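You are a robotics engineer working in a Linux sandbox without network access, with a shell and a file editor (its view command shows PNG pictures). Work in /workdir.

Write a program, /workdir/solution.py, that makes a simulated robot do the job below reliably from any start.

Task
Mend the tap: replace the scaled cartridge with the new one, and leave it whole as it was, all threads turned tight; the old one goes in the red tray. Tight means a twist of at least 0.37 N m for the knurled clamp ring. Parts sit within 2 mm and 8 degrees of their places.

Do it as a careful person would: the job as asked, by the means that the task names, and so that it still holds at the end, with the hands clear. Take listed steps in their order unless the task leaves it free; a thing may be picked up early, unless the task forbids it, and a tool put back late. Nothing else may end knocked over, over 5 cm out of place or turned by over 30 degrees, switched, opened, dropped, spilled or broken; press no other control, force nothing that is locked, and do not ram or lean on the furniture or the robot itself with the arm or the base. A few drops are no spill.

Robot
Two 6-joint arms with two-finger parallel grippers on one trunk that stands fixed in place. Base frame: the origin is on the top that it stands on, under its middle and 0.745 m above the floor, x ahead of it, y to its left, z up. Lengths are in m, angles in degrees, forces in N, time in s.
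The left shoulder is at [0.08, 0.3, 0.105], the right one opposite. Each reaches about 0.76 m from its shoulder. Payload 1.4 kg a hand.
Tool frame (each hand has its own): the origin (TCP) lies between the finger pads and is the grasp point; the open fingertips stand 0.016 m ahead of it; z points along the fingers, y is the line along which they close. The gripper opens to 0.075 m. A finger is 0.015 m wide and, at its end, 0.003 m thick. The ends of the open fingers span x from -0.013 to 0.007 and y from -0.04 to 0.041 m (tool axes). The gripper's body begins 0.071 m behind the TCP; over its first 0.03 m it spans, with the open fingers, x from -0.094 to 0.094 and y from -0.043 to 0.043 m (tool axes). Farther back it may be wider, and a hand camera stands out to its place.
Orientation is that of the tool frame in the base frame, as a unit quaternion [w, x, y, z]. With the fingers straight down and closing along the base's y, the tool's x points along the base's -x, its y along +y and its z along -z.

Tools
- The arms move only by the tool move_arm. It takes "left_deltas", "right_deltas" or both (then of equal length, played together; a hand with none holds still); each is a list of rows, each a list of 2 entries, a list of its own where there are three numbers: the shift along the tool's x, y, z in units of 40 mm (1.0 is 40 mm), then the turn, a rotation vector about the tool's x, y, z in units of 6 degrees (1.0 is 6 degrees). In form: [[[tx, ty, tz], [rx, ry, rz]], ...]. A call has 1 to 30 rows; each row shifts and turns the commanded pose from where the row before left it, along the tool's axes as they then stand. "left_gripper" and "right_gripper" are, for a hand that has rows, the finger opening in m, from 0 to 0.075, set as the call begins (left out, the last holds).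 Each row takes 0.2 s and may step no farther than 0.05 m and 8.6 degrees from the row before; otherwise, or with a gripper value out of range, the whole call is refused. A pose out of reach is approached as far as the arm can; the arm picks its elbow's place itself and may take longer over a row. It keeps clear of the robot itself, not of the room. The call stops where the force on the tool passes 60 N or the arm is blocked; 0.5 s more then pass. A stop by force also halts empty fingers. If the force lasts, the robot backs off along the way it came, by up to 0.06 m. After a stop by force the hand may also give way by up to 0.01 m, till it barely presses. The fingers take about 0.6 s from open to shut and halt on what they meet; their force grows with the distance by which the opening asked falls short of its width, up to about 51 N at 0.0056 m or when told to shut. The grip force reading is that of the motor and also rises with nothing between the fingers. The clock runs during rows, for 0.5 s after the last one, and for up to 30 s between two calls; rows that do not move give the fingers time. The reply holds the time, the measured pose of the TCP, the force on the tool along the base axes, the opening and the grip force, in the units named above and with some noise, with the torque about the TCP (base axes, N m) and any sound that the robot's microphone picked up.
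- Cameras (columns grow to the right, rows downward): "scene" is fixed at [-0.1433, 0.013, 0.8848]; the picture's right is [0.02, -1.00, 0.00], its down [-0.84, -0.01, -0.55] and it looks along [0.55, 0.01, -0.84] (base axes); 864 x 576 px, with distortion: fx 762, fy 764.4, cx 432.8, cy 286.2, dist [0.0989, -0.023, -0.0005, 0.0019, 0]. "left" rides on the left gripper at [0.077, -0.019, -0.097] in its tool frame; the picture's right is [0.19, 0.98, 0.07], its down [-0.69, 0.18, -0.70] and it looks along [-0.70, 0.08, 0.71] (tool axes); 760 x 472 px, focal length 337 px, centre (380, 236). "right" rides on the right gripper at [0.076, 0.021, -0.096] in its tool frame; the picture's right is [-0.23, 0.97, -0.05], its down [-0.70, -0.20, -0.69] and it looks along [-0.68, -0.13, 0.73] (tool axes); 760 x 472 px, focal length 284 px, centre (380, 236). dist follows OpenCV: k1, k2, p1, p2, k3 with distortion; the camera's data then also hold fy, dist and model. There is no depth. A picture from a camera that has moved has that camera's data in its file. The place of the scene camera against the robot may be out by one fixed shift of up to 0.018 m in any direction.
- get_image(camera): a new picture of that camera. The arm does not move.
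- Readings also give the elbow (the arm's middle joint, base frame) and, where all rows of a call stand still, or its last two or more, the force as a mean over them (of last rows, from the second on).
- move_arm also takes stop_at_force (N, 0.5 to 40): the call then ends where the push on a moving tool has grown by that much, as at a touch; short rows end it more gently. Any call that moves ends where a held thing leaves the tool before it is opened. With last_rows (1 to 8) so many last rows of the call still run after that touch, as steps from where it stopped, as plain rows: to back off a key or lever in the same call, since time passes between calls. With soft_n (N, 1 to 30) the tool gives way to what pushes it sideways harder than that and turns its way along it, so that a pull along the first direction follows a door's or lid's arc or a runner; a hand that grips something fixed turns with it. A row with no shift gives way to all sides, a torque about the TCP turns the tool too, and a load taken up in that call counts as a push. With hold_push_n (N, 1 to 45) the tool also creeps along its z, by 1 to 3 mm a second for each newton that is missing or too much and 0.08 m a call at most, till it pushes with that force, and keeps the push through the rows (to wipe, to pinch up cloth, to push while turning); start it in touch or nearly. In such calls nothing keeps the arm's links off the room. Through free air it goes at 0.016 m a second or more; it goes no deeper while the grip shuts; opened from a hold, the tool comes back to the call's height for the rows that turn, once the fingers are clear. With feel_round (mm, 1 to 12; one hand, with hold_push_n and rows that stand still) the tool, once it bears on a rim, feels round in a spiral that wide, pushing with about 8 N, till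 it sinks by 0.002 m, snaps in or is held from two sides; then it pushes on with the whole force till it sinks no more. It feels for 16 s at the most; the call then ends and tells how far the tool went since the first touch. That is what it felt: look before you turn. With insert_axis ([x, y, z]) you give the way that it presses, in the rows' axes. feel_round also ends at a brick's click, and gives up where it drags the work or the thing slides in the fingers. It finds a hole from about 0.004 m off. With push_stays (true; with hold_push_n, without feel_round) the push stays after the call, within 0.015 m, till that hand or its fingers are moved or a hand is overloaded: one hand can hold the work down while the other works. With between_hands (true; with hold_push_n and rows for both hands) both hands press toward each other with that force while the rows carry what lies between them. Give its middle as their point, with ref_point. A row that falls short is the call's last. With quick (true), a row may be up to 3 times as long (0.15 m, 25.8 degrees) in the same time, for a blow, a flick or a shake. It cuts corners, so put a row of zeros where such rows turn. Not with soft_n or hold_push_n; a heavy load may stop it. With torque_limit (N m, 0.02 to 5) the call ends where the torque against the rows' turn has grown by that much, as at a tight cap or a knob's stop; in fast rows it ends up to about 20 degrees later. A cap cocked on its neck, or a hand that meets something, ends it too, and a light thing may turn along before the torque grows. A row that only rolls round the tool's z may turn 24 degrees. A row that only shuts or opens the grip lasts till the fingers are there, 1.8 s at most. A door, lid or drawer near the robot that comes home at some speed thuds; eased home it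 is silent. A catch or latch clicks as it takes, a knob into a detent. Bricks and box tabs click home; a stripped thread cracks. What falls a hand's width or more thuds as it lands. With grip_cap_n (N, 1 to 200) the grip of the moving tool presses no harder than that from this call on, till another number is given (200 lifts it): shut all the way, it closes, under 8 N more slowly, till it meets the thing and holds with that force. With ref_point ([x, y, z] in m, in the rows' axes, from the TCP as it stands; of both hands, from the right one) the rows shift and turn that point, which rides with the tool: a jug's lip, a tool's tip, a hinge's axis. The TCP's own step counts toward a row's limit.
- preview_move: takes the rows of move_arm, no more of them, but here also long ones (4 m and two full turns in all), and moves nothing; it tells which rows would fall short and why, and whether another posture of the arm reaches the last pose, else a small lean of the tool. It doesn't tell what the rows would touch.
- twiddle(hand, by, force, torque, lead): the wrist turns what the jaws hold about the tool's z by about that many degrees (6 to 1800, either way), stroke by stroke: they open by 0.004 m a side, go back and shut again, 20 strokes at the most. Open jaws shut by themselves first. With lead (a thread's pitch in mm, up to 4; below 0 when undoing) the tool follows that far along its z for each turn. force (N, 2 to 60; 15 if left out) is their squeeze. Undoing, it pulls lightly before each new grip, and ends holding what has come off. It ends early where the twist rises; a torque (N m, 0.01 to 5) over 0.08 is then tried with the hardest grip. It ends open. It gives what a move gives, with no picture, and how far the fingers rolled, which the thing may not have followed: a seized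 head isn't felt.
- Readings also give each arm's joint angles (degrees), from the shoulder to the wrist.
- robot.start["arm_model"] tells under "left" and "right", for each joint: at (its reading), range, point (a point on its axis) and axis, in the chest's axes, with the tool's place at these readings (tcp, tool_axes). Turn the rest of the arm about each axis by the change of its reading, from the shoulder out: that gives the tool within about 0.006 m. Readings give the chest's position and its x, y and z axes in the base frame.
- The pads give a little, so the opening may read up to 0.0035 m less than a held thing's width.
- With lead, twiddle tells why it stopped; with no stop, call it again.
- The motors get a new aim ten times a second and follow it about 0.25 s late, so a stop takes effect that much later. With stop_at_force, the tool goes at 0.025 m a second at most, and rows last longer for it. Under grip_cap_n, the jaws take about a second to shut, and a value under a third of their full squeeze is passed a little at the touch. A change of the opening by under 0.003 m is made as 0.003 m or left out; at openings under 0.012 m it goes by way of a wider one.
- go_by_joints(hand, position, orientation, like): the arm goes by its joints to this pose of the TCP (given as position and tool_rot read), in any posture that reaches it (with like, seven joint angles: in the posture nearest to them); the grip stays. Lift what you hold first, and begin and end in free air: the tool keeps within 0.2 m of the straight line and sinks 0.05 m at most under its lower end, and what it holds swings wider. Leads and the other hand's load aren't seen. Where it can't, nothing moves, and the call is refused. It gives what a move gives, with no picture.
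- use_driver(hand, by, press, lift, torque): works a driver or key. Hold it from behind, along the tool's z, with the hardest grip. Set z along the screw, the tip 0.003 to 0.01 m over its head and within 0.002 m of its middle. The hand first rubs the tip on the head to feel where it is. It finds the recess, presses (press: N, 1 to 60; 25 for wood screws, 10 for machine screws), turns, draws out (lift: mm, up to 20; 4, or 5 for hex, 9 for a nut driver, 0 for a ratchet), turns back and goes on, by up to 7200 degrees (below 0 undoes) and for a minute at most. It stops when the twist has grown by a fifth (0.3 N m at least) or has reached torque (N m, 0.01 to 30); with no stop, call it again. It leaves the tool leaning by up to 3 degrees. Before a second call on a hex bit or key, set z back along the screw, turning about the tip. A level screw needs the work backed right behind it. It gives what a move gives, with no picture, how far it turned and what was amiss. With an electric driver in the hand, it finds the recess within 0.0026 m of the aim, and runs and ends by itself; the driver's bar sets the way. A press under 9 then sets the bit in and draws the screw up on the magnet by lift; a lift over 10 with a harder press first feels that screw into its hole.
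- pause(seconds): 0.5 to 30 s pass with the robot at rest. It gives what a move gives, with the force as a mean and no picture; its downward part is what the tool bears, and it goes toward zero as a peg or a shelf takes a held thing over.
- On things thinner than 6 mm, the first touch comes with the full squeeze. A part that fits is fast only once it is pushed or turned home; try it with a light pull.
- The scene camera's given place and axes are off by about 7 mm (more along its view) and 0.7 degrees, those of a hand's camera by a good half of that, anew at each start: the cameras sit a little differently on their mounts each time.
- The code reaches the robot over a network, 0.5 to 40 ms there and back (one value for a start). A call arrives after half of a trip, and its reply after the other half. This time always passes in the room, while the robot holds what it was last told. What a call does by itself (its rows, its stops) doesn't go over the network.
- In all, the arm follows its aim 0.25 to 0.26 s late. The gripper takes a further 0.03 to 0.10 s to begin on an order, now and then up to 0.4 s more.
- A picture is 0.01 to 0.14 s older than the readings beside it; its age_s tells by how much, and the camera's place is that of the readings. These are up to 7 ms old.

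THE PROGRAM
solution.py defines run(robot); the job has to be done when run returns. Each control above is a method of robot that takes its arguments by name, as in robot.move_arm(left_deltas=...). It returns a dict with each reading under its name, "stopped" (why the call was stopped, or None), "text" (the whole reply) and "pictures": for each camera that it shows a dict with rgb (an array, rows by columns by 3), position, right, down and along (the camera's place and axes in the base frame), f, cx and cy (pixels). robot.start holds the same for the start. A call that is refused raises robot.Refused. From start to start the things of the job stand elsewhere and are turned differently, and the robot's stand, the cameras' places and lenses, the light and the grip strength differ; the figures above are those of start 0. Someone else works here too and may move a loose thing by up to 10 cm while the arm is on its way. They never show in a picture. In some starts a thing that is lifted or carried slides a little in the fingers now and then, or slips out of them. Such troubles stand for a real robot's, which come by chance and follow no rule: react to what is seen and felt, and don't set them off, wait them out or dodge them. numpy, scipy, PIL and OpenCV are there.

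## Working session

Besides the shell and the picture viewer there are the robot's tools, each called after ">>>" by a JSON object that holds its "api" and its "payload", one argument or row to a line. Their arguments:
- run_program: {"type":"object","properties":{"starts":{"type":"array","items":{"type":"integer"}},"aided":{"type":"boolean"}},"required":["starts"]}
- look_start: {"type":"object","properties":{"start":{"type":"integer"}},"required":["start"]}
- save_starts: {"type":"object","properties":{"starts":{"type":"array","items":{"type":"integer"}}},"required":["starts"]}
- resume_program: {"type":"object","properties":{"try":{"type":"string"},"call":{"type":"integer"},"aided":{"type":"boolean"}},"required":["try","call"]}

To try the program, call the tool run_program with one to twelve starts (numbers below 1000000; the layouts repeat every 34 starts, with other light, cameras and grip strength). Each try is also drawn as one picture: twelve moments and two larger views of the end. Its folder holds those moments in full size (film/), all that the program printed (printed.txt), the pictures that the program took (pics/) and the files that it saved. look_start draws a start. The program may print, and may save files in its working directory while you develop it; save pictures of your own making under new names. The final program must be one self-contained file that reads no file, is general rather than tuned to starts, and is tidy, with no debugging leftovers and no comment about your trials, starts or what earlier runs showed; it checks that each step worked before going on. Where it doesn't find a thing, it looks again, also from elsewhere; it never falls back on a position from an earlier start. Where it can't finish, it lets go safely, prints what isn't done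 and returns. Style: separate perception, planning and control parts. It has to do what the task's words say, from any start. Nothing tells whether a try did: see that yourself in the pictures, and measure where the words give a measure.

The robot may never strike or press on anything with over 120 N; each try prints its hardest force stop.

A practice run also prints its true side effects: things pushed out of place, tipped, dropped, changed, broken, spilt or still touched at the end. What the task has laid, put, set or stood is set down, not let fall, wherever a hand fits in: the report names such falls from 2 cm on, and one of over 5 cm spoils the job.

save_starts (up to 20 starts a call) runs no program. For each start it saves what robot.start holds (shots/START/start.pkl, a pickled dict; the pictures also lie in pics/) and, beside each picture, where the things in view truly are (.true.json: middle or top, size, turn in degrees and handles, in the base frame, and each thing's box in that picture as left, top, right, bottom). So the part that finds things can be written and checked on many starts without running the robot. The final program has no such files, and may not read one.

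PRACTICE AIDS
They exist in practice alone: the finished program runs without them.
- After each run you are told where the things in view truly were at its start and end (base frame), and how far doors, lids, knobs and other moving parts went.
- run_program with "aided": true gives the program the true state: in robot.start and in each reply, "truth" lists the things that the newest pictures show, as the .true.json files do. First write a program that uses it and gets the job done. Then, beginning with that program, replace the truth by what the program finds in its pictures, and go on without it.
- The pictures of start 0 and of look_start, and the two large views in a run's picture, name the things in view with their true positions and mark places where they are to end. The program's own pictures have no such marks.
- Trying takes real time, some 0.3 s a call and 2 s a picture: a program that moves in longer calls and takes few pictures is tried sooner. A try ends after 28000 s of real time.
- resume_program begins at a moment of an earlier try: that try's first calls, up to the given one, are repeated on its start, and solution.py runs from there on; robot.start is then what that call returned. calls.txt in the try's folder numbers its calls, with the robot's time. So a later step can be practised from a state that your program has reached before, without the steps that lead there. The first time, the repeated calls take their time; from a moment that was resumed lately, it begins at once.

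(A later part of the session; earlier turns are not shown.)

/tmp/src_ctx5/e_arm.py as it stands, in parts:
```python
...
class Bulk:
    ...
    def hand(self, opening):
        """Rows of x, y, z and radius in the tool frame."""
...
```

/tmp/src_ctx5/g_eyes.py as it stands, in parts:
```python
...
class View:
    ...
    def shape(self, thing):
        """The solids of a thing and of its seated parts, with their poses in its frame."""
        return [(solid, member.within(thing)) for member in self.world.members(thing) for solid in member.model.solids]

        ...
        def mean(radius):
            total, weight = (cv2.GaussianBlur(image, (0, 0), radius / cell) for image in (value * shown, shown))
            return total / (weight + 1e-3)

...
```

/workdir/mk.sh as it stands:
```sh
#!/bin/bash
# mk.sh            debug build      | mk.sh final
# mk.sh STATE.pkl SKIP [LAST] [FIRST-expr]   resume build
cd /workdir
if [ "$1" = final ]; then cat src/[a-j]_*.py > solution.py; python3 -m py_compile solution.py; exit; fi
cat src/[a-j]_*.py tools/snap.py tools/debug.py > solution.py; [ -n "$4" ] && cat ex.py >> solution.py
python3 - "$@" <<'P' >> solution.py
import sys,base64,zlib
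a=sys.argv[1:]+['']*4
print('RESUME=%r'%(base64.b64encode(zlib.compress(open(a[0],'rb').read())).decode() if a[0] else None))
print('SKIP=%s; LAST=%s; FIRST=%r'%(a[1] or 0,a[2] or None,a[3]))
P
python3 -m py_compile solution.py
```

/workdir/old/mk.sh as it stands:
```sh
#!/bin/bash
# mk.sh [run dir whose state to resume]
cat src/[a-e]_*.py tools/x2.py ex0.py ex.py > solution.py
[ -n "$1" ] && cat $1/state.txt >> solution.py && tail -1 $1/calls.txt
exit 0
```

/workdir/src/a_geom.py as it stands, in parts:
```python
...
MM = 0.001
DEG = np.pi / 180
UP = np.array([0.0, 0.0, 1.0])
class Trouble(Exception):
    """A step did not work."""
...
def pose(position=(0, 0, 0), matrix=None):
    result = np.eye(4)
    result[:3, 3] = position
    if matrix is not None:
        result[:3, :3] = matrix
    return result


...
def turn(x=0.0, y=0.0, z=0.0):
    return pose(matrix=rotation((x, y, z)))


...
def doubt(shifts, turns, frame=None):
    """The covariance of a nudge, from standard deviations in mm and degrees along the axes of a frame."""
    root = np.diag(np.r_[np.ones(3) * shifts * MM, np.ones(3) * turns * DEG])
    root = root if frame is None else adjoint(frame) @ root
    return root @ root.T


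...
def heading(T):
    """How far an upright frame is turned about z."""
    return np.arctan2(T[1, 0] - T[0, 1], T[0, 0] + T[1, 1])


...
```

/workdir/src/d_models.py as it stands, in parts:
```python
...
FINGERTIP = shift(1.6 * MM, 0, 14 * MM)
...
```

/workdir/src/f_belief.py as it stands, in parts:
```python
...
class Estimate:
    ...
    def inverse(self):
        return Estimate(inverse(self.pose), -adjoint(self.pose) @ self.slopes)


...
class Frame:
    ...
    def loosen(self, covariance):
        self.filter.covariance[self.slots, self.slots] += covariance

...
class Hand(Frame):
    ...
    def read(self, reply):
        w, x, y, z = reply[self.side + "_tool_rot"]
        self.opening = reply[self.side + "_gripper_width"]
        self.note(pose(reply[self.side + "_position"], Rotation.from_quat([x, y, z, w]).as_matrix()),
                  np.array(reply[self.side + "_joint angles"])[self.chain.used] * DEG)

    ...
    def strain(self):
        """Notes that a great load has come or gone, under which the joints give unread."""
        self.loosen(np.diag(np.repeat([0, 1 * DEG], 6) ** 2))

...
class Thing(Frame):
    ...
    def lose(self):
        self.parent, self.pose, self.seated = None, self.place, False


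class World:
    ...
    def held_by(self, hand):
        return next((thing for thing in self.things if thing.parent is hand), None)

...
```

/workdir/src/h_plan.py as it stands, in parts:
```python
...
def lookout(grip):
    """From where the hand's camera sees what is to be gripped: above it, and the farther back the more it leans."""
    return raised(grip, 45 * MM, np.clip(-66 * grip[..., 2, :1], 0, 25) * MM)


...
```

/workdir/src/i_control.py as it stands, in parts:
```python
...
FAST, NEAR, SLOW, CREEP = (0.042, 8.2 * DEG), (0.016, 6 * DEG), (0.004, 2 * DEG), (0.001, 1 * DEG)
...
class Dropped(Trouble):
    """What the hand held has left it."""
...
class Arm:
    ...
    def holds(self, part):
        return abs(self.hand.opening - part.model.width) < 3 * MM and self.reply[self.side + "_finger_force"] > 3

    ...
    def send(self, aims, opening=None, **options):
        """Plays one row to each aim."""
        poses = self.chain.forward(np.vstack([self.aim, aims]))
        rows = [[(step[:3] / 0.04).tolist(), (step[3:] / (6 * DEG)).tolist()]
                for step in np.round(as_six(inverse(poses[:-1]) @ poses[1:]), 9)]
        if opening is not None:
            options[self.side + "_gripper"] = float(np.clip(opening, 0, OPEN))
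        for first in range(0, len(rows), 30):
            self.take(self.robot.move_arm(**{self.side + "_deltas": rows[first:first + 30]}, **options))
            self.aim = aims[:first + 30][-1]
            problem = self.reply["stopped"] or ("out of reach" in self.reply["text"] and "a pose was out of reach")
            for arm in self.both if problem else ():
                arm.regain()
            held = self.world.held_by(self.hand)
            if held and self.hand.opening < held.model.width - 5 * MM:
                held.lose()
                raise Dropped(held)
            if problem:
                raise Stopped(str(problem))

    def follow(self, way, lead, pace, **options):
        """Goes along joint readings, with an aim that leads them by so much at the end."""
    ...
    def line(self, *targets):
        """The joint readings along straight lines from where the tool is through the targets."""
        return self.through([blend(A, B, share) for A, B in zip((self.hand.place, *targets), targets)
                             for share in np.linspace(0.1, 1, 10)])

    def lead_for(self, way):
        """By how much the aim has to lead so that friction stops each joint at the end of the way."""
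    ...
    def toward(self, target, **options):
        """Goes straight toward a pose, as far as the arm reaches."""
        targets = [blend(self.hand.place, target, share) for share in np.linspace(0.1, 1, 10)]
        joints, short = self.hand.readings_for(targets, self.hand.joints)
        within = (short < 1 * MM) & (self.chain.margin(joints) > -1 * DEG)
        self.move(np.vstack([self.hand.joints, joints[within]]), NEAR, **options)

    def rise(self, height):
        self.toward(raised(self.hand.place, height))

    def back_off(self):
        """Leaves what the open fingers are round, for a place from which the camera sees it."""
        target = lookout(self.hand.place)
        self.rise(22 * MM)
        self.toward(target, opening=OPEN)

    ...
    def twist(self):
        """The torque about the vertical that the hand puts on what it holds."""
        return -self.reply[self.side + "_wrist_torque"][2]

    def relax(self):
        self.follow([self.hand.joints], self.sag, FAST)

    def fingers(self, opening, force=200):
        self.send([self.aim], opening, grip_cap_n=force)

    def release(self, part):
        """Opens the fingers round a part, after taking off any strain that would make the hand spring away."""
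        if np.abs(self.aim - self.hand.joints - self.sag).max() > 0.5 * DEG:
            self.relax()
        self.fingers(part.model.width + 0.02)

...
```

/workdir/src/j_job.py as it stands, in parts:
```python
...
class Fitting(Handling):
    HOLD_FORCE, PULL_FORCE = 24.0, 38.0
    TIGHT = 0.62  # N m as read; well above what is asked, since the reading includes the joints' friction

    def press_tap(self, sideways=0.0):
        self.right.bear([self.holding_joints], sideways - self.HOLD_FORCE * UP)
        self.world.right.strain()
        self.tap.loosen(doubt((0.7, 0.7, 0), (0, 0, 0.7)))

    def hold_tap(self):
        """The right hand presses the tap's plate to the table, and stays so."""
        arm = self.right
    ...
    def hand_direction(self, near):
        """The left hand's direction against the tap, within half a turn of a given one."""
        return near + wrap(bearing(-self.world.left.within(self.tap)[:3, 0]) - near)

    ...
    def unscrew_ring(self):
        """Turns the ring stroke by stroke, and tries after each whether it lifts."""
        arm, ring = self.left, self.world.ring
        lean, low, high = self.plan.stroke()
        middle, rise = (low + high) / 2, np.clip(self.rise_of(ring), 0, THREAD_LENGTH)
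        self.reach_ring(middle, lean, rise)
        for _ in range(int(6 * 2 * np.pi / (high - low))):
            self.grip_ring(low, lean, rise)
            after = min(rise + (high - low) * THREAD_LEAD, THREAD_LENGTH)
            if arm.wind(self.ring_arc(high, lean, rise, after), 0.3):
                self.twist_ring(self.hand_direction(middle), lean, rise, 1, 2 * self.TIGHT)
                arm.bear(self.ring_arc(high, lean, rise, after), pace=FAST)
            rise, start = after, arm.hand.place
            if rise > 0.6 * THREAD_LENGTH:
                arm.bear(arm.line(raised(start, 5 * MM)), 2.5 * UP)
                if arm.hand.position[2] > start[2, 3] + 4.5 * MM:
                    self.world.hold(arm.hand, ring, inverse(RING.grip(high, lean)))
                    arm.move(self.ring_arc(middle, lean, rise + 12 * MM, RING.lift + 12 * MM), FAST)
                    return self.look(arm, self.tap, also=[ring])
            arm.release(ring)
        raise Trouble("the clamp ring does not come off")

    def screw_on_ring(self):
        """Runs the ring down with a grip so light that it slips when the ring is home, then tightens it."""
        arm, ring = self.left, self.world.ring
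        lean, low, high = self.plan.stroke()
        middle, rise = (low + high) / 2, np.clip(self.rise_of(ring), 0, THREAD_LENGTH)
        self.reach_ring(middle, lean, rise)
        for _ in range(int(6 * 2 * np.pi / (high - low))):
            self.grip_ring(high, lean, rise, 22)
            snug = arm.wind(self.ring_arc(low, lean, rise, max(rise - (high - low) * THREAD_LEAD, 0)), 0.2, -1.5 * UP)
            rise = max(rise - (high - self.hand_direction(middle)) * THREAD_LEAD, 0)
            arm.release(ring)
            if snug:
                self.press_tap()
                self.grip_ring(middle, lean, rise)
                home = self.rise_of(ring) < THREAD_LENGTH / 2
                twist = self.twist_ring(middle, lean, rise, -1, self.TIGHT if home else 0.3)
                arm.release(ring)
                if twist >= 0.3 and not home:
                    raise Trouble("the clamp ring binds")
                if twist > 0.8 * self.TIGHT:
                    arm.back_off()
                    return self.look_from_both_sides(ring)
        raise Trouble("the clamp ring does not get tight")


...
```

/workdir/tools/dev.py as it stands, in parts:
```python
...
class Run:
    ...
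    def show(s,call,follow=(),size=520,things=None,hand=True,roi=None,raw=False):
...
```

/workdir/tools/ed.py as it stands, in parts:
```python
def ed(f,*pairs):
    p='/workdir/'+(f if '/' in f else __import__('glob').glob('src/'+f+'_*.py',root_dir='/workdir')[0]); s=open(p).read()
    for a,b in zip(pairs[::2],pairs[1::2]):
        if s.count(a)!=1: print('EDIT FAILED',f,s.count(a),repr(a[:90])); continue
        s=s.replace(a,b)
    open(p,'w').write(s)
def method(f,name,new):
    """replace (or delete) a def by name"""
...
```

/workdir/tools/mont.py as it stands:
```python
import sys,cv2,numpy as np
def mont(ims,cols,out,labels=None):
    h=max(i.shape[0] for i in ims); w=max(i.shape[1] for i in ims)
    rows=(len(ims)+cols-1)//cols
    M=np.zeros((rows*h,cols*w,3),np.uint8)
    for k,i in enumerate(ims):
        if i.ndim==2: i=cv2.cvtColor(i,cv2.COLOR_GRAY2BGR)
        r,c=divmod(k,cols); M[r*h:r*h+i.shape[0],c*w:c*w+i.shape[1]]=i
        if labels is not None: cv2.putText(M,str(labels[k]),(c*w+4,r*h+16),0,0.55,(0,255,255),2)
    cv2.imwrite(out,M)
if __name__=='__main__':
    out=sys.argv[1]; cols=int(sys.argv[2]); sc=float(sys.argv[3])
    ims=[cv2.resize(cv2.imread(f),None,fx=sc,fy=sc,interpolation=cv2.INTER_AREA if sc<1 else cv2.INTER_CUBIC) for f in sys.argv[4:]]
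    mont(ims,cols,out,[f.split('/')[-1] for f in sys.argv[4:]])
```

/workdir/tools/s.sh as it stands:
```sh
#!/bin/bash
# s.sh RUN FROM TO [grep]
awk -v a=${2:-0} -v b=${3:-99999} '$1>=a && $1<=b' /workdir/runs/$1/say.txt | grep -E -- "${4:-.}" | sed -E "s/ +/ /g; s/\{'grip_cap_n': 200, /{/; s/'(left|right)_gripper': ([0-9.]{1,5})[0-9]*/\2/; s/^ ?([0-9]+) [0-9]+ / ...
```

View /tmp/m.png

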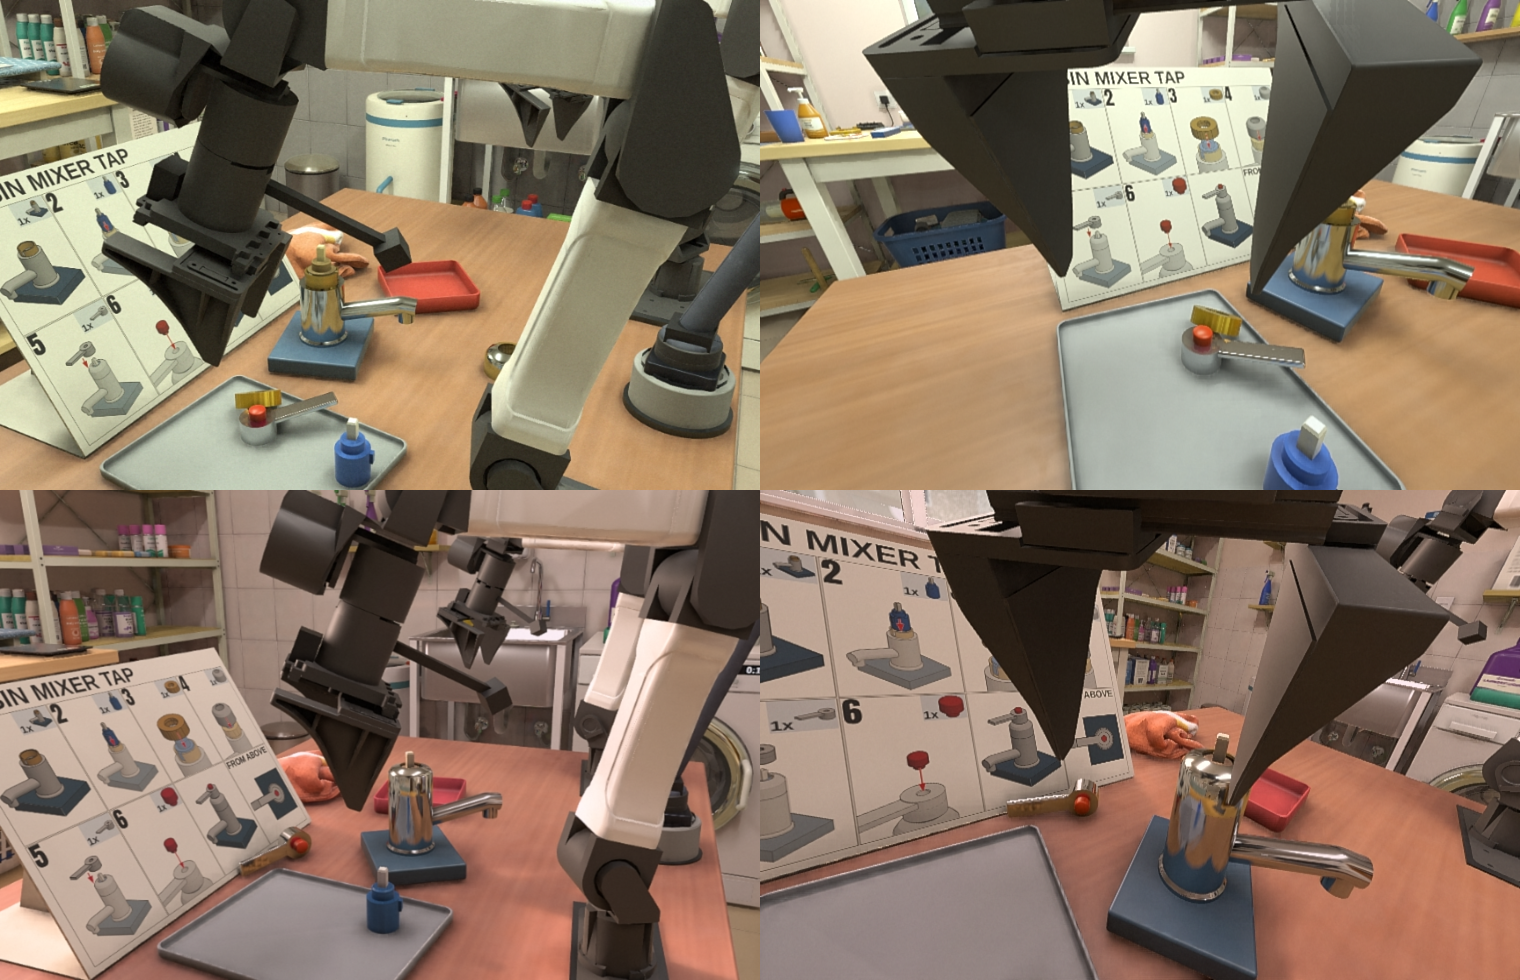

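```bash
cd /workdir; cat tools/tw.sh; for r in 6 11 1; do echo == $r; tools/tw.sh 025_start$r | cut -c1-150 | head -40; done
```

```text
#!/bin/bash
# twist_ring summary
awk '/>twist_ring/{on=1; printf "\n%s: ",$1; next} on&&/gripper/{on=0} on&&/\. move/{gsub(/ +/," "); gsub(/\.[0-9] /," "); gsub(/\.[0-9]\]/,"]"); sub(/.*\. move /,""); sub(/ w[0-9.]+ g[0-9]+ F /,""); sub(/ [0-9]+ \[/,"["); if($0~/^r/) sub(/ Tz.*/,""); printf "%s; ",$0}' /workdir/runs/$1/say.txt; echo
== 6

293: r[229 74 22][-3 -2 20]; l[209 129 128][1 -0 0] Tz0.19 ; r[246 80 23][-4 -2 20]; l[208 129 128][5 0 3] Tz0.31 ; r[247 80 23][-5 0 20]; l[207 130 1
== 11

349: r[207 -44 28][-4 -0 21]; l[223 11 127][3 -3 1] Tz0.18 ; r[210 -43 29][-4 2 20]; l[222 12 127][3 -2 2] Tz0.21 ; r[210 -45 28][-5 2 19]; l[222 12 1
== 1

298: r[265 23 25][-5 1 22]; l[263 76 124][0 -0 0] Tz0.16 ; r[266 24 26][-5 1 21]; l[261 76 124][3 -1 1] Tz0.30 ; r[278 25 27][-5 -1 20]; l[260 76 124]
```

```bash
cd /workdir && for r in 6 11 1 15; do echo == $r; tools/tw.sh 025_start$r | cut -c1-1100; done; W=150 tools/s.sh 025_start6 8 22
```

```text
== 6

293: r[229 74 22][-3 -2 20]; l[209 129 128][1 -0 0] Tz0.19 ; r[246 80 23][-4 -2 20]; l[208 129 128][5 0 3] Tz0.31 ; r[247 80 23][-5 0 20]; l[207 130 128][7 -0 2] Tz0.34 ; r[247 80 23][-5 -1 21]; l[206 131 128][6 2 3] Tz0.34 ; r[247 80 23][-5 1 21]; l[206 131 128][5 3 1] Tz0.41 ; r[247 80 23][-4 -2 21]; l[206 131 128][6 3 -1] Tz0.64 ; l[209 130 128][-3 2 0] Tz0.12 ; r[242 79 20][3 3 22]; l[209 130 128][1 2 0] Tz0.01 ; 
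== 11

349: r[207 -44 28][-4 -0 21]; l[223 11 127][3 -3 1] Tz0.18 ; r[210 -43 29][-4 2 20]; l[222 12 127][3 -2 2] Tz0.21 ; r[210 -45 28][-5 2 19]; l[222 12 127][4 -4 2] Tz0.45 ; r[230 -47 30][-6 0 20]; l[220 14 126][5 -1 -0] Tz0.45 ; r[232 -48 30][-5 -1 21]; l[220 14 126][6 -4 4] Tz0.51 ; r[238 -48 30][-5 4 17]; l[219 15 126][7 -3 4] Tz0.53 ; r[241 -50 28][-2 1 17]; l[218 16 126][6 1 1] Tz0.41 ; r[242 -49 30][-6 0 19]; l[219 16 126][4 -1 4] Tz0.57 ; r[246 -50 30][-5 2 18]; l[217 18 126][7 -4 3] Tz0.46 ; r[245 -51 28][-3 -2 20]; l[218 18 126][3 -1 3] Tz0.61 ; r[251 -50 30][-4 1 17]; l[215 20 126][6 -2 4] Tz0.49 ; r[249 -52 29][-1 4 15]; l[215 20 127][3 2 1] Tz0.46 ; r[249 -51 30][-4 1 20]; l[216 21 127][5 -3 5] Tz0.61 ; r[251 -52 29][-2 2 16]; l[215 22 126][6 -1 4] Tz0.52 ; r[251 -52 30][-4 1 18]; l[215 22 126][5 0 4] Tz0.62 ; l[219 21 127][-1 2 -2] Tz0.16 ; r[234 -48 28][5 -1 19]; l[219 21 127][-3 2 -2] Tz0.13 ; 
== 1

298: r[265 23 25][-5 1 22]; l[263 76 124][0 -0 0] Tz0.16 ; r[266 24 26][-5 1 21]; l[261 76 124][3 -1 1] Tz0.30 ; r[278 25 27][-5 -1 20]; l[260 76 124][5 -2 2] Tz0.54 ; r[310 25 28][-4 -0 18]; l[260 77 124][9 -2 2] Tz0.58 ; r[317 8 6][-2 0 14]; l[252 76 124][5 -3 1] Tz0.06 ; r[313 10 6][5 2 12]; l[255 76 124][-1 -1 -0] Tz0.24 ; r[314 9 6][2 0 13]; l[252 77 124][2 -3 1] Tz0.09 ; r[313 10 6][4 1 13]; l[254 77 124][1 -3 2] Tz0.31 ; r[314 9 5][-0 0 14]; l[250 79 124][2 -4 2] Tz0.19 ; r[314 10 6][0 -1 14]; l[251 80 124][-2 0 1] Tz0.23 ; r[314 10 6][2 0 14]; l[250 80 124][1 -1 2] Tz0.32 ; r[315 9 6][2 -0 14]; l[248 81 124][2 -2 4] Tz0.41 ; r[315 9 6][-1 -1 15]; l[247 83 124][2 -2 3] Tz0.22 ; r[314 10 5][-0 -2 15]; l[248 83 124][-3 1 1] Tz0.26 ; r[314 10 5][2 -1 15]; l[247 84 124][-4 1 -1] Tz0.30 ; r[314 9 5][-1 -1 14]; l[246 85 124][1 -3 3] Tz0.30 ; r[314 10 5][-0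 1 14]; l[245 87 124][-2 1 1] Tz0.20 ; r[313 10 6][1 1 14]; l[247 88 124][-2 0 0] Tz0.34 ; r[315 10 6][-1 -1 15]; l[244 89 124][0 0 0] Tz0.18 ; l[246 89 124][-0 3 0] Tz-0.03 ; r[310 10 4][5 0 14]; 
== 15

270: r[390 73 19][-4 1 21]; l[390 122 121][0 -0 -0] Tz-0.04 ; r[389 73 18][-2 -0 21]; l[390 121 121][-1 -2 0] Tz0.14 ; r[391 74 19][-5 0 22]; l[389 121 122][4 -5 0] Tz0.37 ; r[409 71 20][-4 1 20]; l[388 121 121][6 -5 0] Tz0.61 ; r[444 63 21][-4 1 19]; l[387 121 121][7 -4 0] Tz0.59 ; r[444 62 20][-4 1 19]; l[386 122 121][6 -2 0] Tz0.65 ; l[390 121 121][-1 0 0] Tz0.05 ; r[434 66 18][2 -1 20]; l[391 122 122][1 -0 1] Tz0.02 ; 
8 >spot leaflet _ _ 0.22
8 search scene leaflet 0.57 [533 267 -6 -0 -0 -95]
8 see s leaflet 0.60/0.60 n375 d[-0.6 5.0 3.7 0.4 0.1 1.5] err[3 8 -3 0]
9 l 9 [170.1 185.0 187.2] w75.0 g0 F [2 0 2] Tz-0.03 
10 see l tap 0.52/0.53 n915 d[-3.6 -0.1 1.3 -0.5 0.7 -3.5] err[2 3 -1 -1]
10 see l new cartridge 0.71/0.71 n194 d[-8.4 -0.3 -2.9 -0.1 0.3 -3.4] err[3 10 -3 1]
10 see l grey tray 0.87/0.87 n108 d[-3.2 0.3 -0.2 0.1 0 -0.0] err[-0 11 -2 0]
10 see l red tray 0.76/0.76 n115 d[-3.1 -4.0 -0.2 0 0 -0.3] err[2 8 -2 0]
10 see l leaflet 0.74/0.74 n267 d[-0.3 -4.1 0.9 0.1 0 -0.6] err[7 12 -2 -0]
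11 r 13 [192.6 10.0 233.5] w75.0 g0 F [1 2 1] Tz0.03 
12 see r tap 0.46/0.46 n911 d[20.4 -4.5 -6.7 -0.9 -1.9 0.9] err[5 5 -1 1]
12 see r new cartridge None n0 d[0.0 0 0 0.0 0 -0.0] err[4 9 -3 2]
12 see r grey tray 0.86/0.86 n247 d[-0.7 1.7 -1.4 0.1 0.2 0.4] err[-1 9 -1 1]
12 see r red tray 0.79/0.92 n44 d[-3.2 -2.8 0.1 0 0 -0.5] err[7 4 -1 -0]
12 see r leaflet 0.50/0.50 n455 d[-2.1 -4.4 3.1 0.4 0.1 0.5] err[6 12 -1 0]
12 >attempt put_aside lever
12 >put_aside lever
12 >take_off lever
12 >hold_tap
13 r 10 {0.0} [231.8 19.8 88.7] w0.0 g45 F [2 2 0] Tz0.05 
14 see r tap 0.42/0.42 n822 d[-2.2 1.6 3.6 -0.1 0.9 -0.1] err[5 5 -2 1]
15 r 6 [225.6 64.9 38.5] w0.0 g44 F [-2 -3 -0] Tz0.04 
16 see r tap 0.33/0.28 n583 d[-0.8 -1.4 0.5 0.1 0.2 0.5] err[6 5 -3 1]
17 r 6 [226.1 74.8 29.1] w0.0 g45 F [-0 -2 3] Tz0.01 
17 bear miss [2.0 2.5 9.6 1.9 -0.3 0.2] 
18 r 9 [226.0 69.9 19.3] w0.0 g44 F [1 1 23] Tz-0.08 
18 bear miss [-0.2 -5.1 -9.7 -1.6 0 -0.7] 
18 >grasp left lever grip_to_remove
19 l 7 {0.075} [181.1 130.5 200.3] w75.0 g0 F [0 -0 2] Tz-0.05 
20 see l tap 0.58/0.58 n489 d[-3.9 0.6 1.8 -0.4 0.3 0.1] err[6 3 -2 1]
21 l 4 {0.062} [205.3 130.0 172.6] w62.0 g0 F [-1 -1 1] Tz0.03 
22 see l tap 0.52/0.53 n469 d[-0.4 0.6 0.5 -0.2 0.1 0.4] err[7 2 -2 1]
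```

```bash
cd /workdir && W=170 tools/s.sh 025_start21 146 158; echo; W=200 tools/s.sh 025_start1 150 162; echo; W=200 tools/s.sh 025_start1 370 381 | grep -v bear; echo;  W=200 tools/s.sh 025_start11 192 211
```

```text
146 l 2 [203.4 11.0 204.6] w8.0 g51 F [-0 2 -3] Tz0.00 
147 see l tap 0.66/0.66 n367 d[0.7 0 0.7 0.1 0 -0.1] err[-5 2 1 0]
147 see l old cartridge 0.56/0.56 n278 d[0.1 1.3 -0.3 1.0 -0.1 0.1] held[20.8 -0.1 65.4 0.1 21.0 0.0] ontap[-0.3 -0.8 48.1 0.7 0 -0.0] TRUE[-1 -2 49 0 0 -0]
147 >pick_up old cartridge _ grip_to_remove
147 >rest right
148 r 4 [208.7 -34.6 38.2] w0.0 g34 F [-0 -1 3] Tz0.01 
149 r 6 [206.2 -75.1 82.1] w0.0 g35 F [0 0 0] Tz-0.01 
150 r 11 {0.075} [302.4 -384.9 198.1] w74.8 g0 F [-0 1 -1] Tz0.03 
150 >set_down left old cartridge _ red tray
151 l 23 [16.2 567.0 121.5] w8.0 g51 F [1 1 1] Tz0.07 
152 see l red tray False 0.16/0.27 n90 d[0.0 0 0.0 0 0 0.0] err[-318 764 0 8]
152 !! TROUBLE Missing the red tray is not where it was
152 >recover _
152 >get_clear
152 >rest right left
153 l 12 [299.5 388.5 204.4] w8.0 g51 F [-0 -1 -1] Tz0.01 
153 >seek red tray _ 0.25
154 >spot red tray _ _ 0.25
154 search scene red tray 0.44 [8 550 -3 0 0 9]
154 see s red tray 0.45/0.44 n201 d[7.1 -4.9 0.3 0 0 -0.0] err[-315 747 0 8]
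154 >discard old cartridge
154 >take_off old cartridge
154 >pick_up old cartridge _ grip_to_remove
154 >rest right
154 >set_down left old cartridge _ red tray
155 l 12 [19.7 549.2 119.0] w8.0 g51 F [0 3 -0] Tz-0.05 
156 see l red tray False 0.13/0.19 n110 d[0.0 0 0 0 0.0 0.0] err[-315 747 0 8]
156 !! TROUBLE Missing the red tray is not where it was
156 >recover _
156 >get_clear
156 >rest right left
157 l 12 [299.6 387.7 204.3] w8.0 g51 F [-2 -0 -2] Tz0.01 
157 >seek red tray _ 0.25
158 >spot red tray _ _ 0.25
158 search scene red tray 0.44 [8 555 -3 0 0 9]
158 see s red tray 0.31/0.45 n159 d[6.1 -6.2 0.2 0 -0.1 0.2] err[-315 751 0 8]
158 >discard old cartridge
158 >take_off old cartridge
158 >pick_up old cartridge _ grip_to_remove
158 >rest right
158 >set_down left old cartridge _ red tray

150 l 22 {0.075} [174.7 274.4 111.0] w74.7 g0 F [2 -0 2] Tz-0.02 
151 see l new cartridge 0.63/0.63 n331 d[-1.8 0 0.7 0.1 0.4 -0.7] err[7 -2 -2 -1]
152 l 3 {0.033} [172.4 273.2 87.8] w33.6 g0 F [-0 1 0] Tz0.02 
153 . go_b l 0 [172.3 273.5 87.9] w33.6 g0 F [-0 0 0] Tz-0.03 
154 . go_b r 0 [305.5 -378.3 201.0] w74.5 g0 F [1 -0 -0] Tz-0.02 
154 !! TROUBLE Stopped a pose was out of reach
154 >recover _
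154 >get_clear
154 >put_on new cartridge
154 >fetch new cartridge
154 >pick_up new cartridge _ choose_grip
154 >grasp left new cartridge choose_grip
154 >find_key new cartridge
155 l 22 {0.075} [170.9 287.1 101.8] w75.0 g0 F [1 0 1] Tz0.02 
156 see l new cartridge 0.65/0.65 n313 d[-0.1 0.7 -0.6 0.1 -0.1 -0.1] err[7 -3 -3 -1]
156 key 84 56.8 next 40.9 true 84
157 l 10 {0.075} [167.6 265.3 114.6] w75.0 g0 F [0 0 1] Tz0.04 
158 . go_b l 0 [167.5 265.5 114.6] w75.0 g0 F [-0 -1 1] Tz0.00 
159 . go_b r 0 [305.5 -378.3 201.0] w74.5 g0 F [-1 0 0] Tz-0.01 
159 !! TROUBLE Stopped a pose was out of reach
159 >recover _
159 >get_clear
160 l 2 [170.4 265.2 127.6] w75.0 g0 F [-0 -1 -4] Tz0.01 
160 >put_on new cartridge
160 >fetch new cartridge
160 >pick_up new cartridge _ choose_grip
160 >grasp left new cartridge choose_grip
160 >find_key new cartridge
161 l 10 {0.075} [169.5 287.9 100.0] w75.0 g0 F [-0 0 2] Tz0.04 
162 see l new cartridge 0.62/0.62 n313 d[0.1 0.5 -0.3 0.2 -0.2 -1.1] err[7 -3 -3 -1]
162 key 84 47.2 next 32.1 true 84

370 l 3 [244.7 95.1 135.4] w54.9 g49 F [0 1 14] Tz-0.03 
371 l 3 [244.9 95.5 134.1] w54.9 g49 F [-1 1 19] Tz-0.03 
372 l 3 [243.2 96.5 131.0] w54.9 g49 F [-1 1 21] Tz-0.05 
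373 l 1 [243.2 96.3 130.5] w54.9 g49 F [0 1 24] Tz-0.07 
373 >let_go_on_tap dome
374 l 3 [244.3 94.2 136.1] w54.9 g50 F [-1 1 3] Tz-0.02 
375 l 1 [244.3 93.6 136.6] w54.9 g49 F [-0 2 -2] Tz-0.04 
376 l 1 {0.075} [244.5 93.9 136.6] w75.0 g0 F [-1 1 0] Tz0.03 
377 l 3 [244.6 94.2 159.8] w75.0 g0 F [-1 1 -2] Tz-0.02 
378 l 4 {0.075} [238.6 118.2 181.9] w75.0 g0 F [-3 1 -4] Tz0.02 
379 see l tap 0.65/0.65 n559 d[-0.8 -0.4 -1.4 -0.2 0.1 -0.1] err[6 -7 0 -0]
379 see l dome 0.46/0.50 n171 d[-0.7 1.3 -3.3 4.4 0.4 -0.0] ontap[-0.6 0 15.0 5.5 0.2 0.0] TRUE[-1 -3 9 0 0 6]
380 see r tap 0.69/0.69 n135 d[0.7 -0.4 -0.4 -0.1 -0.2 0.0] err[6 -7 0 -0]
380 see r dome None n0 d[0.0 0 0 0 0 0.0] ontap[-0.6 0 15.0 5.5 0.2 -0.0] TRUE[-1 -3 9 0 0 6]
380 >confirm_seated dome
380 !! TROUBLE Trouble the dome does not sit in its place
380 >recover _
380 >get_clear
380 >put_on dome
380 >put_aside dome
380 >take_off dome
380 >hold_tap
381 r 1 [309.7 9.9 4.2] w0.0 g39 F [6 0 13] Tz-0.06 
381 >grasp left dome grip_to_remove

192 l 7 [227.1 14.1 169.3] w8.2 g58 F [0 -1 -0] Tz0.02 
192 bear miss [1.1 2.6 -4.2 1.0 -0.1 -0.0] ontap[-3.8 0.8 24.0 0 0.9 0.0]
192 >push_home new cartridge
193 l 3 [228.3 12.7 160.4] w8.2 g58 F [0 -2 1] Tz0.04 
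193 bear miss [1.2 -1.5 -3.9 0 0 0.0] ontap[-2.5 2.1 15.1 0 0.9 0.0]
194 l 3 [228.0 12.7 156.4] w8.2 g58 F [2 -3 6] Tz0.07 
194 bear miss [0.8 -1.4 1.0 -0.3 -0.2 -0.0] ontap[-2.3 2.2 11.2 0.3 0.7 0.0]
195 l 1 [227.6 12.8 156.0] w8.2 g58 F [1 -3 7] Tz-0.02 
195 bear miss [0.4 -1.1 4.6 -0.7 -0.4 0.0] ontap[-1.9 2.1 10.9 0.5 0.3 0.1]
196 l 10 [227.9 12.3 148.0] w8.2 g58 F [-1 -2 6] Tz-0.15 
196 bear miss [0.7 -1.8 -3.1 -0.1 -0.5 -1.4] ontap[-2.1 2.3 2.8 0.5 0.9 -1.3]
197 l 2 [227.6 12.3 147.7] w8.2 g58 F [2 -2 11] Tz-0.09 
197 bear miss [0.4 -1.7 2.5 -0.4 -0.5 -0.9] ontap[-1.8 2.1 2.6 0.5 0.6 -0.8]
198 l 3 [227.5 13.0 147.3] w8.2 g58 F [-2 1 12] Tz0.01 
198 bear miss [0.3 -1.0 2.1 -0.5 -0.5 -0.6] ontap[-2.4 2.0 2.2 0.6 0.5 -0.6]
199 l 3 [227.5 13.4 146.8] w8.2 g58 F [-1 -1 18] Tz-0.02 
199 bear miss [0.3 -0.6 1.6 -0.3 -0.7 -0.6] ontap[-2.9 2.2 1.7 0.7 0.7 -0.5]
200 l 2 [227.4 13.9 146.5] w8.2 g58 F [-2 -0 21] Tz-0.05 
200 bear miss [0.3 -0.1 1.3 0 -0.5 -0.5] ontap[-3.8 1.8 1.4 0.5 1.0 -0.5]
201 l 3 [226.6 15.3 141.5] w8.2 g58 F [-1 -0 23] Tz-0.02 
201 bear miss [-0.4 1.3 -3.7 0.9 0 -0.5] ontap[-6.1 0.2 -3.7 -0.1 1.9 -0.5]
202 l 1 [226.5 15.4 141.3] w8.2 g58 F [-1 -2 24] Tz-0.01 
202 bear miss [-0.5 1.4 -0.1 0.6 -0.3 -0.4] ontap[-5.8 0.5 -3.9 0.2 1.6 -0.4]
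203 l 3 [226.2 15.9 140.6] w8.2 g58 F [-1 0 26] Tz-0.02 
203 bear miss [-0.8 1.9 -0.7 0.8 -0.3 -0.4] ontap[-6.5 0.1 -4.6 0.2 1.7 -0.4]
203 >let_go_on_tap new cartridge
204 l 4 [227.5 11.8 148.6] w8.2 g58 F [-4 4 -2] Tz0.03 
205 l 1 [227.6 11.9 149.9] w8.2 g58 F [1 -3 2] Tz0.07 
206 l 1 {0.028} [227.2 11.7 149.7] w28.1 g0 F [-0 1 -0] Tz0.01 
207 l 3 [228.0 10.9 173.7] w28.1 g0 F [-1 0 -2] Tz0.00 
208 l 4 {0.075} [229.1 36.1 194.7] w74.9 g0 F [-3 2 -3] Tz0.08 
209 see l tap 0.62/0.62 n634 d[-0.7 2.0 -0.1 0.2 -0.1 0.1] err[-0 -4 0 -1]
209 see l new cartridge 0.55/0.55 n258 d[-0.4 -2.4 -1.5 -1.2 -2.4 0.9] ontap[-1.1 -0.2 2.1 -0.6 -2.3 0.5] TRUE[-1 1 1 0 0 -1]
210 see r tap 0.32/0.37 n552 d[0.3 -0.3 -0.4 -0.1 0 -0.0] err[-0 -4 0 -1]
210 see r new cartridge 0.55/0.57 n57 d[1.0 0.8 -0.4 -1.2 -0.2 -0.8] ontap[-0.3 0.3 1.7 -1.6 -2.5 -0.3] TRUE[-1 1 1 0 0 -1]
210 >confirm_seated new cartridge
210 !! TROUBLE Trouble the new cartridge does not sit in its place
210 >recover _
210 >get_clear
210 >put_on new cartridge
210 >put_aside new cartridge
210 >take_off new cartridge
210 >hold_tap
211 r 1 [206.6 -43.8 28.9] w0.0 g41 F [1 4 17] Tz-0.03 
211 bear miss [-2.7 -5.9 -9.3 -2.1 1.5 -0.8] 
211 >grasp left new cartridge grip_to_remove
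```

```bash
cd /workdir && W=175 tools/s.sh 025_start1 355 374; export OMP_NUM_THREADS=1 OPENBLAS_NUM_THREADS=1; cat > /tmp/a.py <<'E'
exec(open('/workdir/tools/dev.py').read())
r=Run('025_start21'); ims=[r.show(154,size=700),r.show(156,size=700)]
r=Run('025_start1'); ims+=[r.show(379,things=['dome'],raw=True,size=440)]
mont(ims,'/tmp/m.png',2) if 0 else None
h=max(i.shape[0] for i in ims)
cv2.imwrite('/tmp/m.png',np.hstack([np.pad(i,((0,h-i.shape[0]),(0,0),(0,0))) for i in ims]))
E
python3 /tmp/a.py; W=150 tools/s.sh 025_start21 0 14 'red'
```

```text
355 l 4 [245.1 94.8 145.1] w55.3 g51 F [0 -1 0] Tz0.01 
356 see l tap 0.66/0.65 n522 d[-0.9 -1.0 0.1 -0.1 0.1 -0.2] err[6 -7 0 0]
356 see l dome 0.65/0.65 n163 d[0.0 0 0 -0.1 0 -0.0] held[4.0 -0.1 20.9 0 21.3 0.0] ontap[-0.4 -0.5 27.7 0.1 -0.2 0.0] TRUE[-1 -0 27 0 0 1]
357 see r tap 0.68/0.68 n135 d[0.4 -0.3 -0.3 0 -0.2 0.1] err[6 -7 0 0]
357 see r dome None n0 d[0.0 0 0.0 0 0 -0.0] held[4.0 -0.1 20.9 0 21.3 0.0] ontap[-0.3 -0.5 27.7 0.1 -0.2 0.0] TRUE[-1 -0 27 0 0 1]
358 l 1 [245.5 95.0 143.5] w55.3 g51 F [-1 1 -0] Tz0.00 
359 l 1 [245.3 94.2 143.6] w55.3 g51 F [-1 1 -2] Tz-0.03 
359 >start_on dome 0
360 l 5 [244.5 94.7 139.3] w55.3 g51 F [-1 2 2] Tz0.02 
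360 bear miss [-1.0 0.8 0.9 0.1 0.2 0.0] ontap[0 -1.4 21.3 -0.3 0 0.0]
361 l 4 [244.8 95.7 138.9] w55.3 g51 F [-2 2 8] Tz0.07 
361 bear miss [-0.8 1.9 1.4 0.1 0 0.2] ontap[-1.1 -1.7 20.9 -0.1 0 0.0]
362 l 9 [246.2 89.3 147.7] w55.3 g51 F [-1 3 -2] Tz-0.03 
362 bear miss [-0.3 -0.1 0.2 0 0.2 -0.0] ontap[2.4 1.5 28.4 -3.8 3.5 0.0]
363 see l tap 0.68/0.68 n507 d[0.1 -0.9 -0.1 -0.1 0.1 -0.4] err[6 -7 0 -0]
363 see l dome 0.64/0.64 n165 d[0 0 0 0 0 -0.0] held[4.0 0 20.9 0 21.3 0.0] ontap[2.0 2.3 28.8 -3.8 3.3 0.0] TRUE[2 3 25 0 0 1]
364 see r tap 0.69/0.69 n135 d[0.5 -0.4 -0.3 0 -0.2 0.0] err[6 -7 1 -0]
364 see r dome None n0 d[0.0 0 0.0 0 0 -0.0] held[4.0 0 20.9 0 21.3 0.0] ontap[2.0 2.3 28.8 -3.8 3.3 -0.0] TRUE[2 3 25 0 0 1]
365 l 4 [245.2 91.1 139.5] w54.9 g49 F [1 -0 1] Tz-0.01 
365 bear miss [-1.0 1.9 -2.1 0.5 0.6 0.0] ontap[1.0 -0.2 20.2 -4.4 3.6 0.0]
366 l 9 [245.3 95.0 138.6] w54.9 g50 F [0 -3 1] Tz0.01 
366 bear miss [-0.3 2.0 -1.0 0.6 0.1 0.1] ontap[-2.4 -2.3 19.3 -3.9 4.0 0.0]
367 l 5 [245.4 95.1 136.8] w54.9 g49 F [0 -2 4] Tz0.01 
367 bear miss [0.1 1.6 1.2 0.5 -0.2 -0.1] ontap[-1.5 -1.1 18.5 -0.1 0.5 -0.0]
367 >push_home dome
368 l 3 [245.0 94.7 136.6] w54.9 g49 F [-0 0 6] Tz0.01 
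368 bear miss [-0.4 -0.1 4.8 -0.6 -0.3 -0.2] ontap[-0.8 -1.0 18.4 0.5 0.2 0.0]
369 l 3 [244.9 95.0 136.2] w54.9 g49 F [-2 2 10] Tz0.00 
369 bear miss [-0.6 0.2 4.5 -0.4 -0.4 -0.1] ontap[-1.1 -1.3 17.9 0.5 0.4 0.0]
370 l 3 [244.7 95.1 135.4] w54.9 g49 F [0 1 14] Tz-0.03 
370 bear miss [-0.7 0.3 4.1 -0.6 -0.1 0.0] ontap[-1.0 -1.6 17.2 0.3 0.2 -0.0]
371 l 3 [244.9 95.5 134.1] w54.9 g49 F [-1 1 19] Tz-0.03 
371 bear miss [-0.5 0.6 3.5 -0.2 0.1 -0.1] ontap[-1.5 -1.9 15.8 -0.1 0.3 -0.0]
372 l 3 [243.2 96.5 131.0] w54.9 g49 F [-1 1 21] Tz-0.05 
372 bear miss [-2.3 1.6 1.8 0.2 0.4 -0.2] ontap[-1.4 -4.1 12.6 -0.6 0.5 -0.0]
373 l 1 [243.2 96.3 130.5] w54.9 g49 F [0 1 24] Tz-0.07 
373 bear miss [-2.3 1.5 4.5 0.1 0.2 -0.2] ontap[-1.2 -3.9 12.1 -0.4 0.5 -0.0]
373 >let_go_on_tap dome
374 l 3 [244.3 94.2 136.1] w54.9 g50 F [-1 1 3] Tz-0.02 
3 >spot red tray _ _ 1
3 search scene red tray 0.37 [17 549 0 0 0 9]
5 >seek red tray _ 1
6 >spot red tray _ _ 1
6 search scene red tray 0.46 [18 554 -0 0 0 9]
6 see s red tray 0.45/0.31 n201 d[4.0 11.6 0.7 0.1 0 -0.3] err[-311 765 3 8]
11 see l red tray None n0 d[0 0 0 0 0.0 -0.0] err[-310 764 1 8]
13 see r red tray False 0.08/0.08 n85 d[0.0 0 0 0 0 -0.0] err[-314 765 1 8]
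```

View /tmp/m.png

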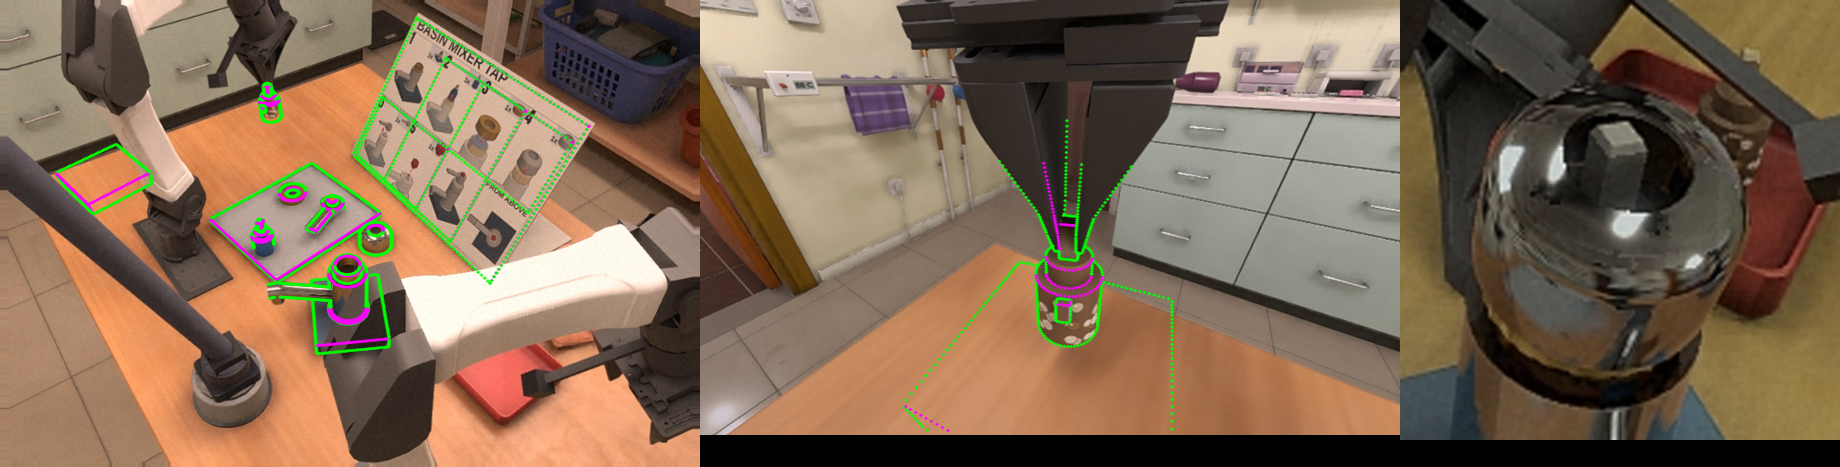

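```bash
cd /workdir && cat tools/ed.py && mkdir -p bak && cp -r src bak/src_ctx6 && cat > /tmp/e.py <<'E'
exec(open('tools/ed.py').read())
# ---------- control ----------
method('i','bear','''
    def bear(self, way, force=(0, 0, 0), pace=NEAR, twist=0.0, **options):
        """Goes along joint readings and ends up with a force at the fingertips and a twist about the vertical."""
        tool, slopes = self.chain.slopes(way[-1] + self.hand.offsets)
        wrench = np.r_[force, np.cross(tool[:3, :3] @ FINGERTIP[:3, 3], force) + twist * UP]
        self.follow(way, self.lead_for(way) + wrench @ slopes / self.STIFFNESS, pace, **options)
''')
ed('i','''            held = self.world.held_by(self.hand)
            if held and self.hand.opening < held.model.width - 5 * MM:
                held.lose()
                raise Dropped(held)
''','''            for held in filter(None, map(self.world.held_by, self.world.hands)):
                if held.parent.opening < max(held.width - 7 * MM, 0.3 * held.width):
                    held.lose()
                    raise Dropped(held)
''','''abs(self.hand.opening - part.model.width) < 3 * MM and''','''abs(self.hand.opening - part.width) < 3.5 * MM and''',
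'''        target = lookout(self.hand.place)
        self.rise(22 * MM)
''','''        target = lookout(self.hand.place)
        self.toward(drawn(self.hand.place, 22 * MM))
''','''self.fingers(part.model.width + 0.02)''','''self.fingers(part.width + 0.02)''')
# ---------- job: twisting ----------
method('j','press_tap','''
    def press_tap(self, force=HOLD_FORCE):
        self.right.bear([self.holding_joints], -force * UP)
        self.world.right.strain()
        self.tap.loosen(doubt((0.7, 0.7, 0), (0, 0, 0.7)))
''')
method('j','twist_ring','''
    def twist_ring(self, twist):
        """Twists the gripped ring more and more, following it as it gives. Tells whether it stood the full twist."""
        arm, start, axis = self.left, self.world.left.place, pose(self.tap.position)
        angles, felt = [0.0], []
        self.press_tap(self.TWIST_HOLD_FORCE)
        for share in np.minimum(0.4 + 0.2 * np.arange(10), 1):
            target = axis @ turn(z=angles[-1] + np.sign(twist) * 0.3 * DEG) @ inverse(axis) @ start
            arm.bear(arm.line(target), twist=share * twist)
            angles.append(heading(arm.hand.place @ inverse(start)))
            felt.append(arm.twist() / twist)
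            stood = len(felt) > 4 and abs(angles[-1] - angles[-2]) < 0.7 * DEG and np.mean(felt[-2:]) > 0.75
            if stood or (len(felt) > 4 and np.mean(felt[-3:]) < 0.25):
                break
        arm.relax()
        self.press_tap()
        return stood
''')
ed('j','''    HOLD_FORCE, PULL_FORCE = 24.0, 38.0
    TIGHT = 0.62  # N m as read; well above what is asked, since the reading includes the joints' friction
''','''    HOLD_FORCE, TWIST_HOLD_FORCE, PULL_FORCE = 24.0, 31.0, 38.0
    TIGHT = 0.64  # N m; well above what is asked, since the joints' friction takes a part of it
''','''self.twist_ring(self.hand_direction(middle), lean, rise, 1, 2 * self.TIGHT)''','''self.twist_ring(self.TIGHT) and self.twist_ring(2 * self.TIGHT)''',
'''                twist = self.twist_ring(middle, lean, rise, -1, self.TIGHT if home else 0.3)
                arm.release(ring)
                if twist >= 0.3 and not home:
                    raise Trouble("the clamp ring binds")
                if twist > 0.8 * self.TIGHT:
''','''                stood = self.twist_ring(-self.TIGHT if home else -self.TIGHT / 2)
                arm.release(ring)
                if stood and not home:
                    raise Trouble("the clamp ring binds")
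                if stood:
''')
ed('j','''                self.twist_ring(self.TIGHT) and self.twist_ring(2 * self.TIGHT)
''','''                if self.twist_ring(self.TIGHT) and self.twist_ring(2 * self.TIGHT):
                    arm.release(ring)
                    break
''')
E
python3 /tmp/e.py && ./mk.sh && grep -n "raised(" src/*.py | grep -E "raised\([^()]*(\([^()]*\))?[^()]*,[^()]*,[^()]*\)" | cut -c1-200
```

```text
def ed(f,*pairs):
    p='/workdir/'+(f if '/' in f else __import__('glob').glob('src/'+f+'_*.py',root_dir='/workdir')[0]); s=open(p).read()
    for a,b in zip(pairs[::2],pairs[1::2]):
        if s.count(a)!=1: print('EDIT FAILED',f,s.count(a),repr(a[:90])); continue
        s=s.replace(a,b)
    open(p,'w').write(s)
def method(f,name,new):
    """replace (or delete) a def by name"""
    import re,glob
    p=glob.glob('/workdir/src/'+f+'_*.py')[0]; s=open(p).read()
    m=list(re.finditer(r'^( *)def '+name+r'\(',s,re.M))
    if len(m)!=1: print('METHOD FAILED',name,len(m)); return
    m=m[0]; n=len(m.group(1)); e=re.search(r'\n\n+(?= {0,%d}\S)'%n,s[m.start():])
    end=m.start()+e.start()+1 if e else len(s)
    new=new.strip('\n')
    open(p,'w').write(s[:m.start()]+new+'\n'+s[end:] if new else s[:m.start()].rstrip('\n')+'\n'+s[end:])
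src/h_plan.py:11:def raised(T, height, back=0.0):
src/j_job.py:306:        on_top = raised(grip, part.model.seat + height - part.model.tips + 4 * MM, -3 * MM)
```

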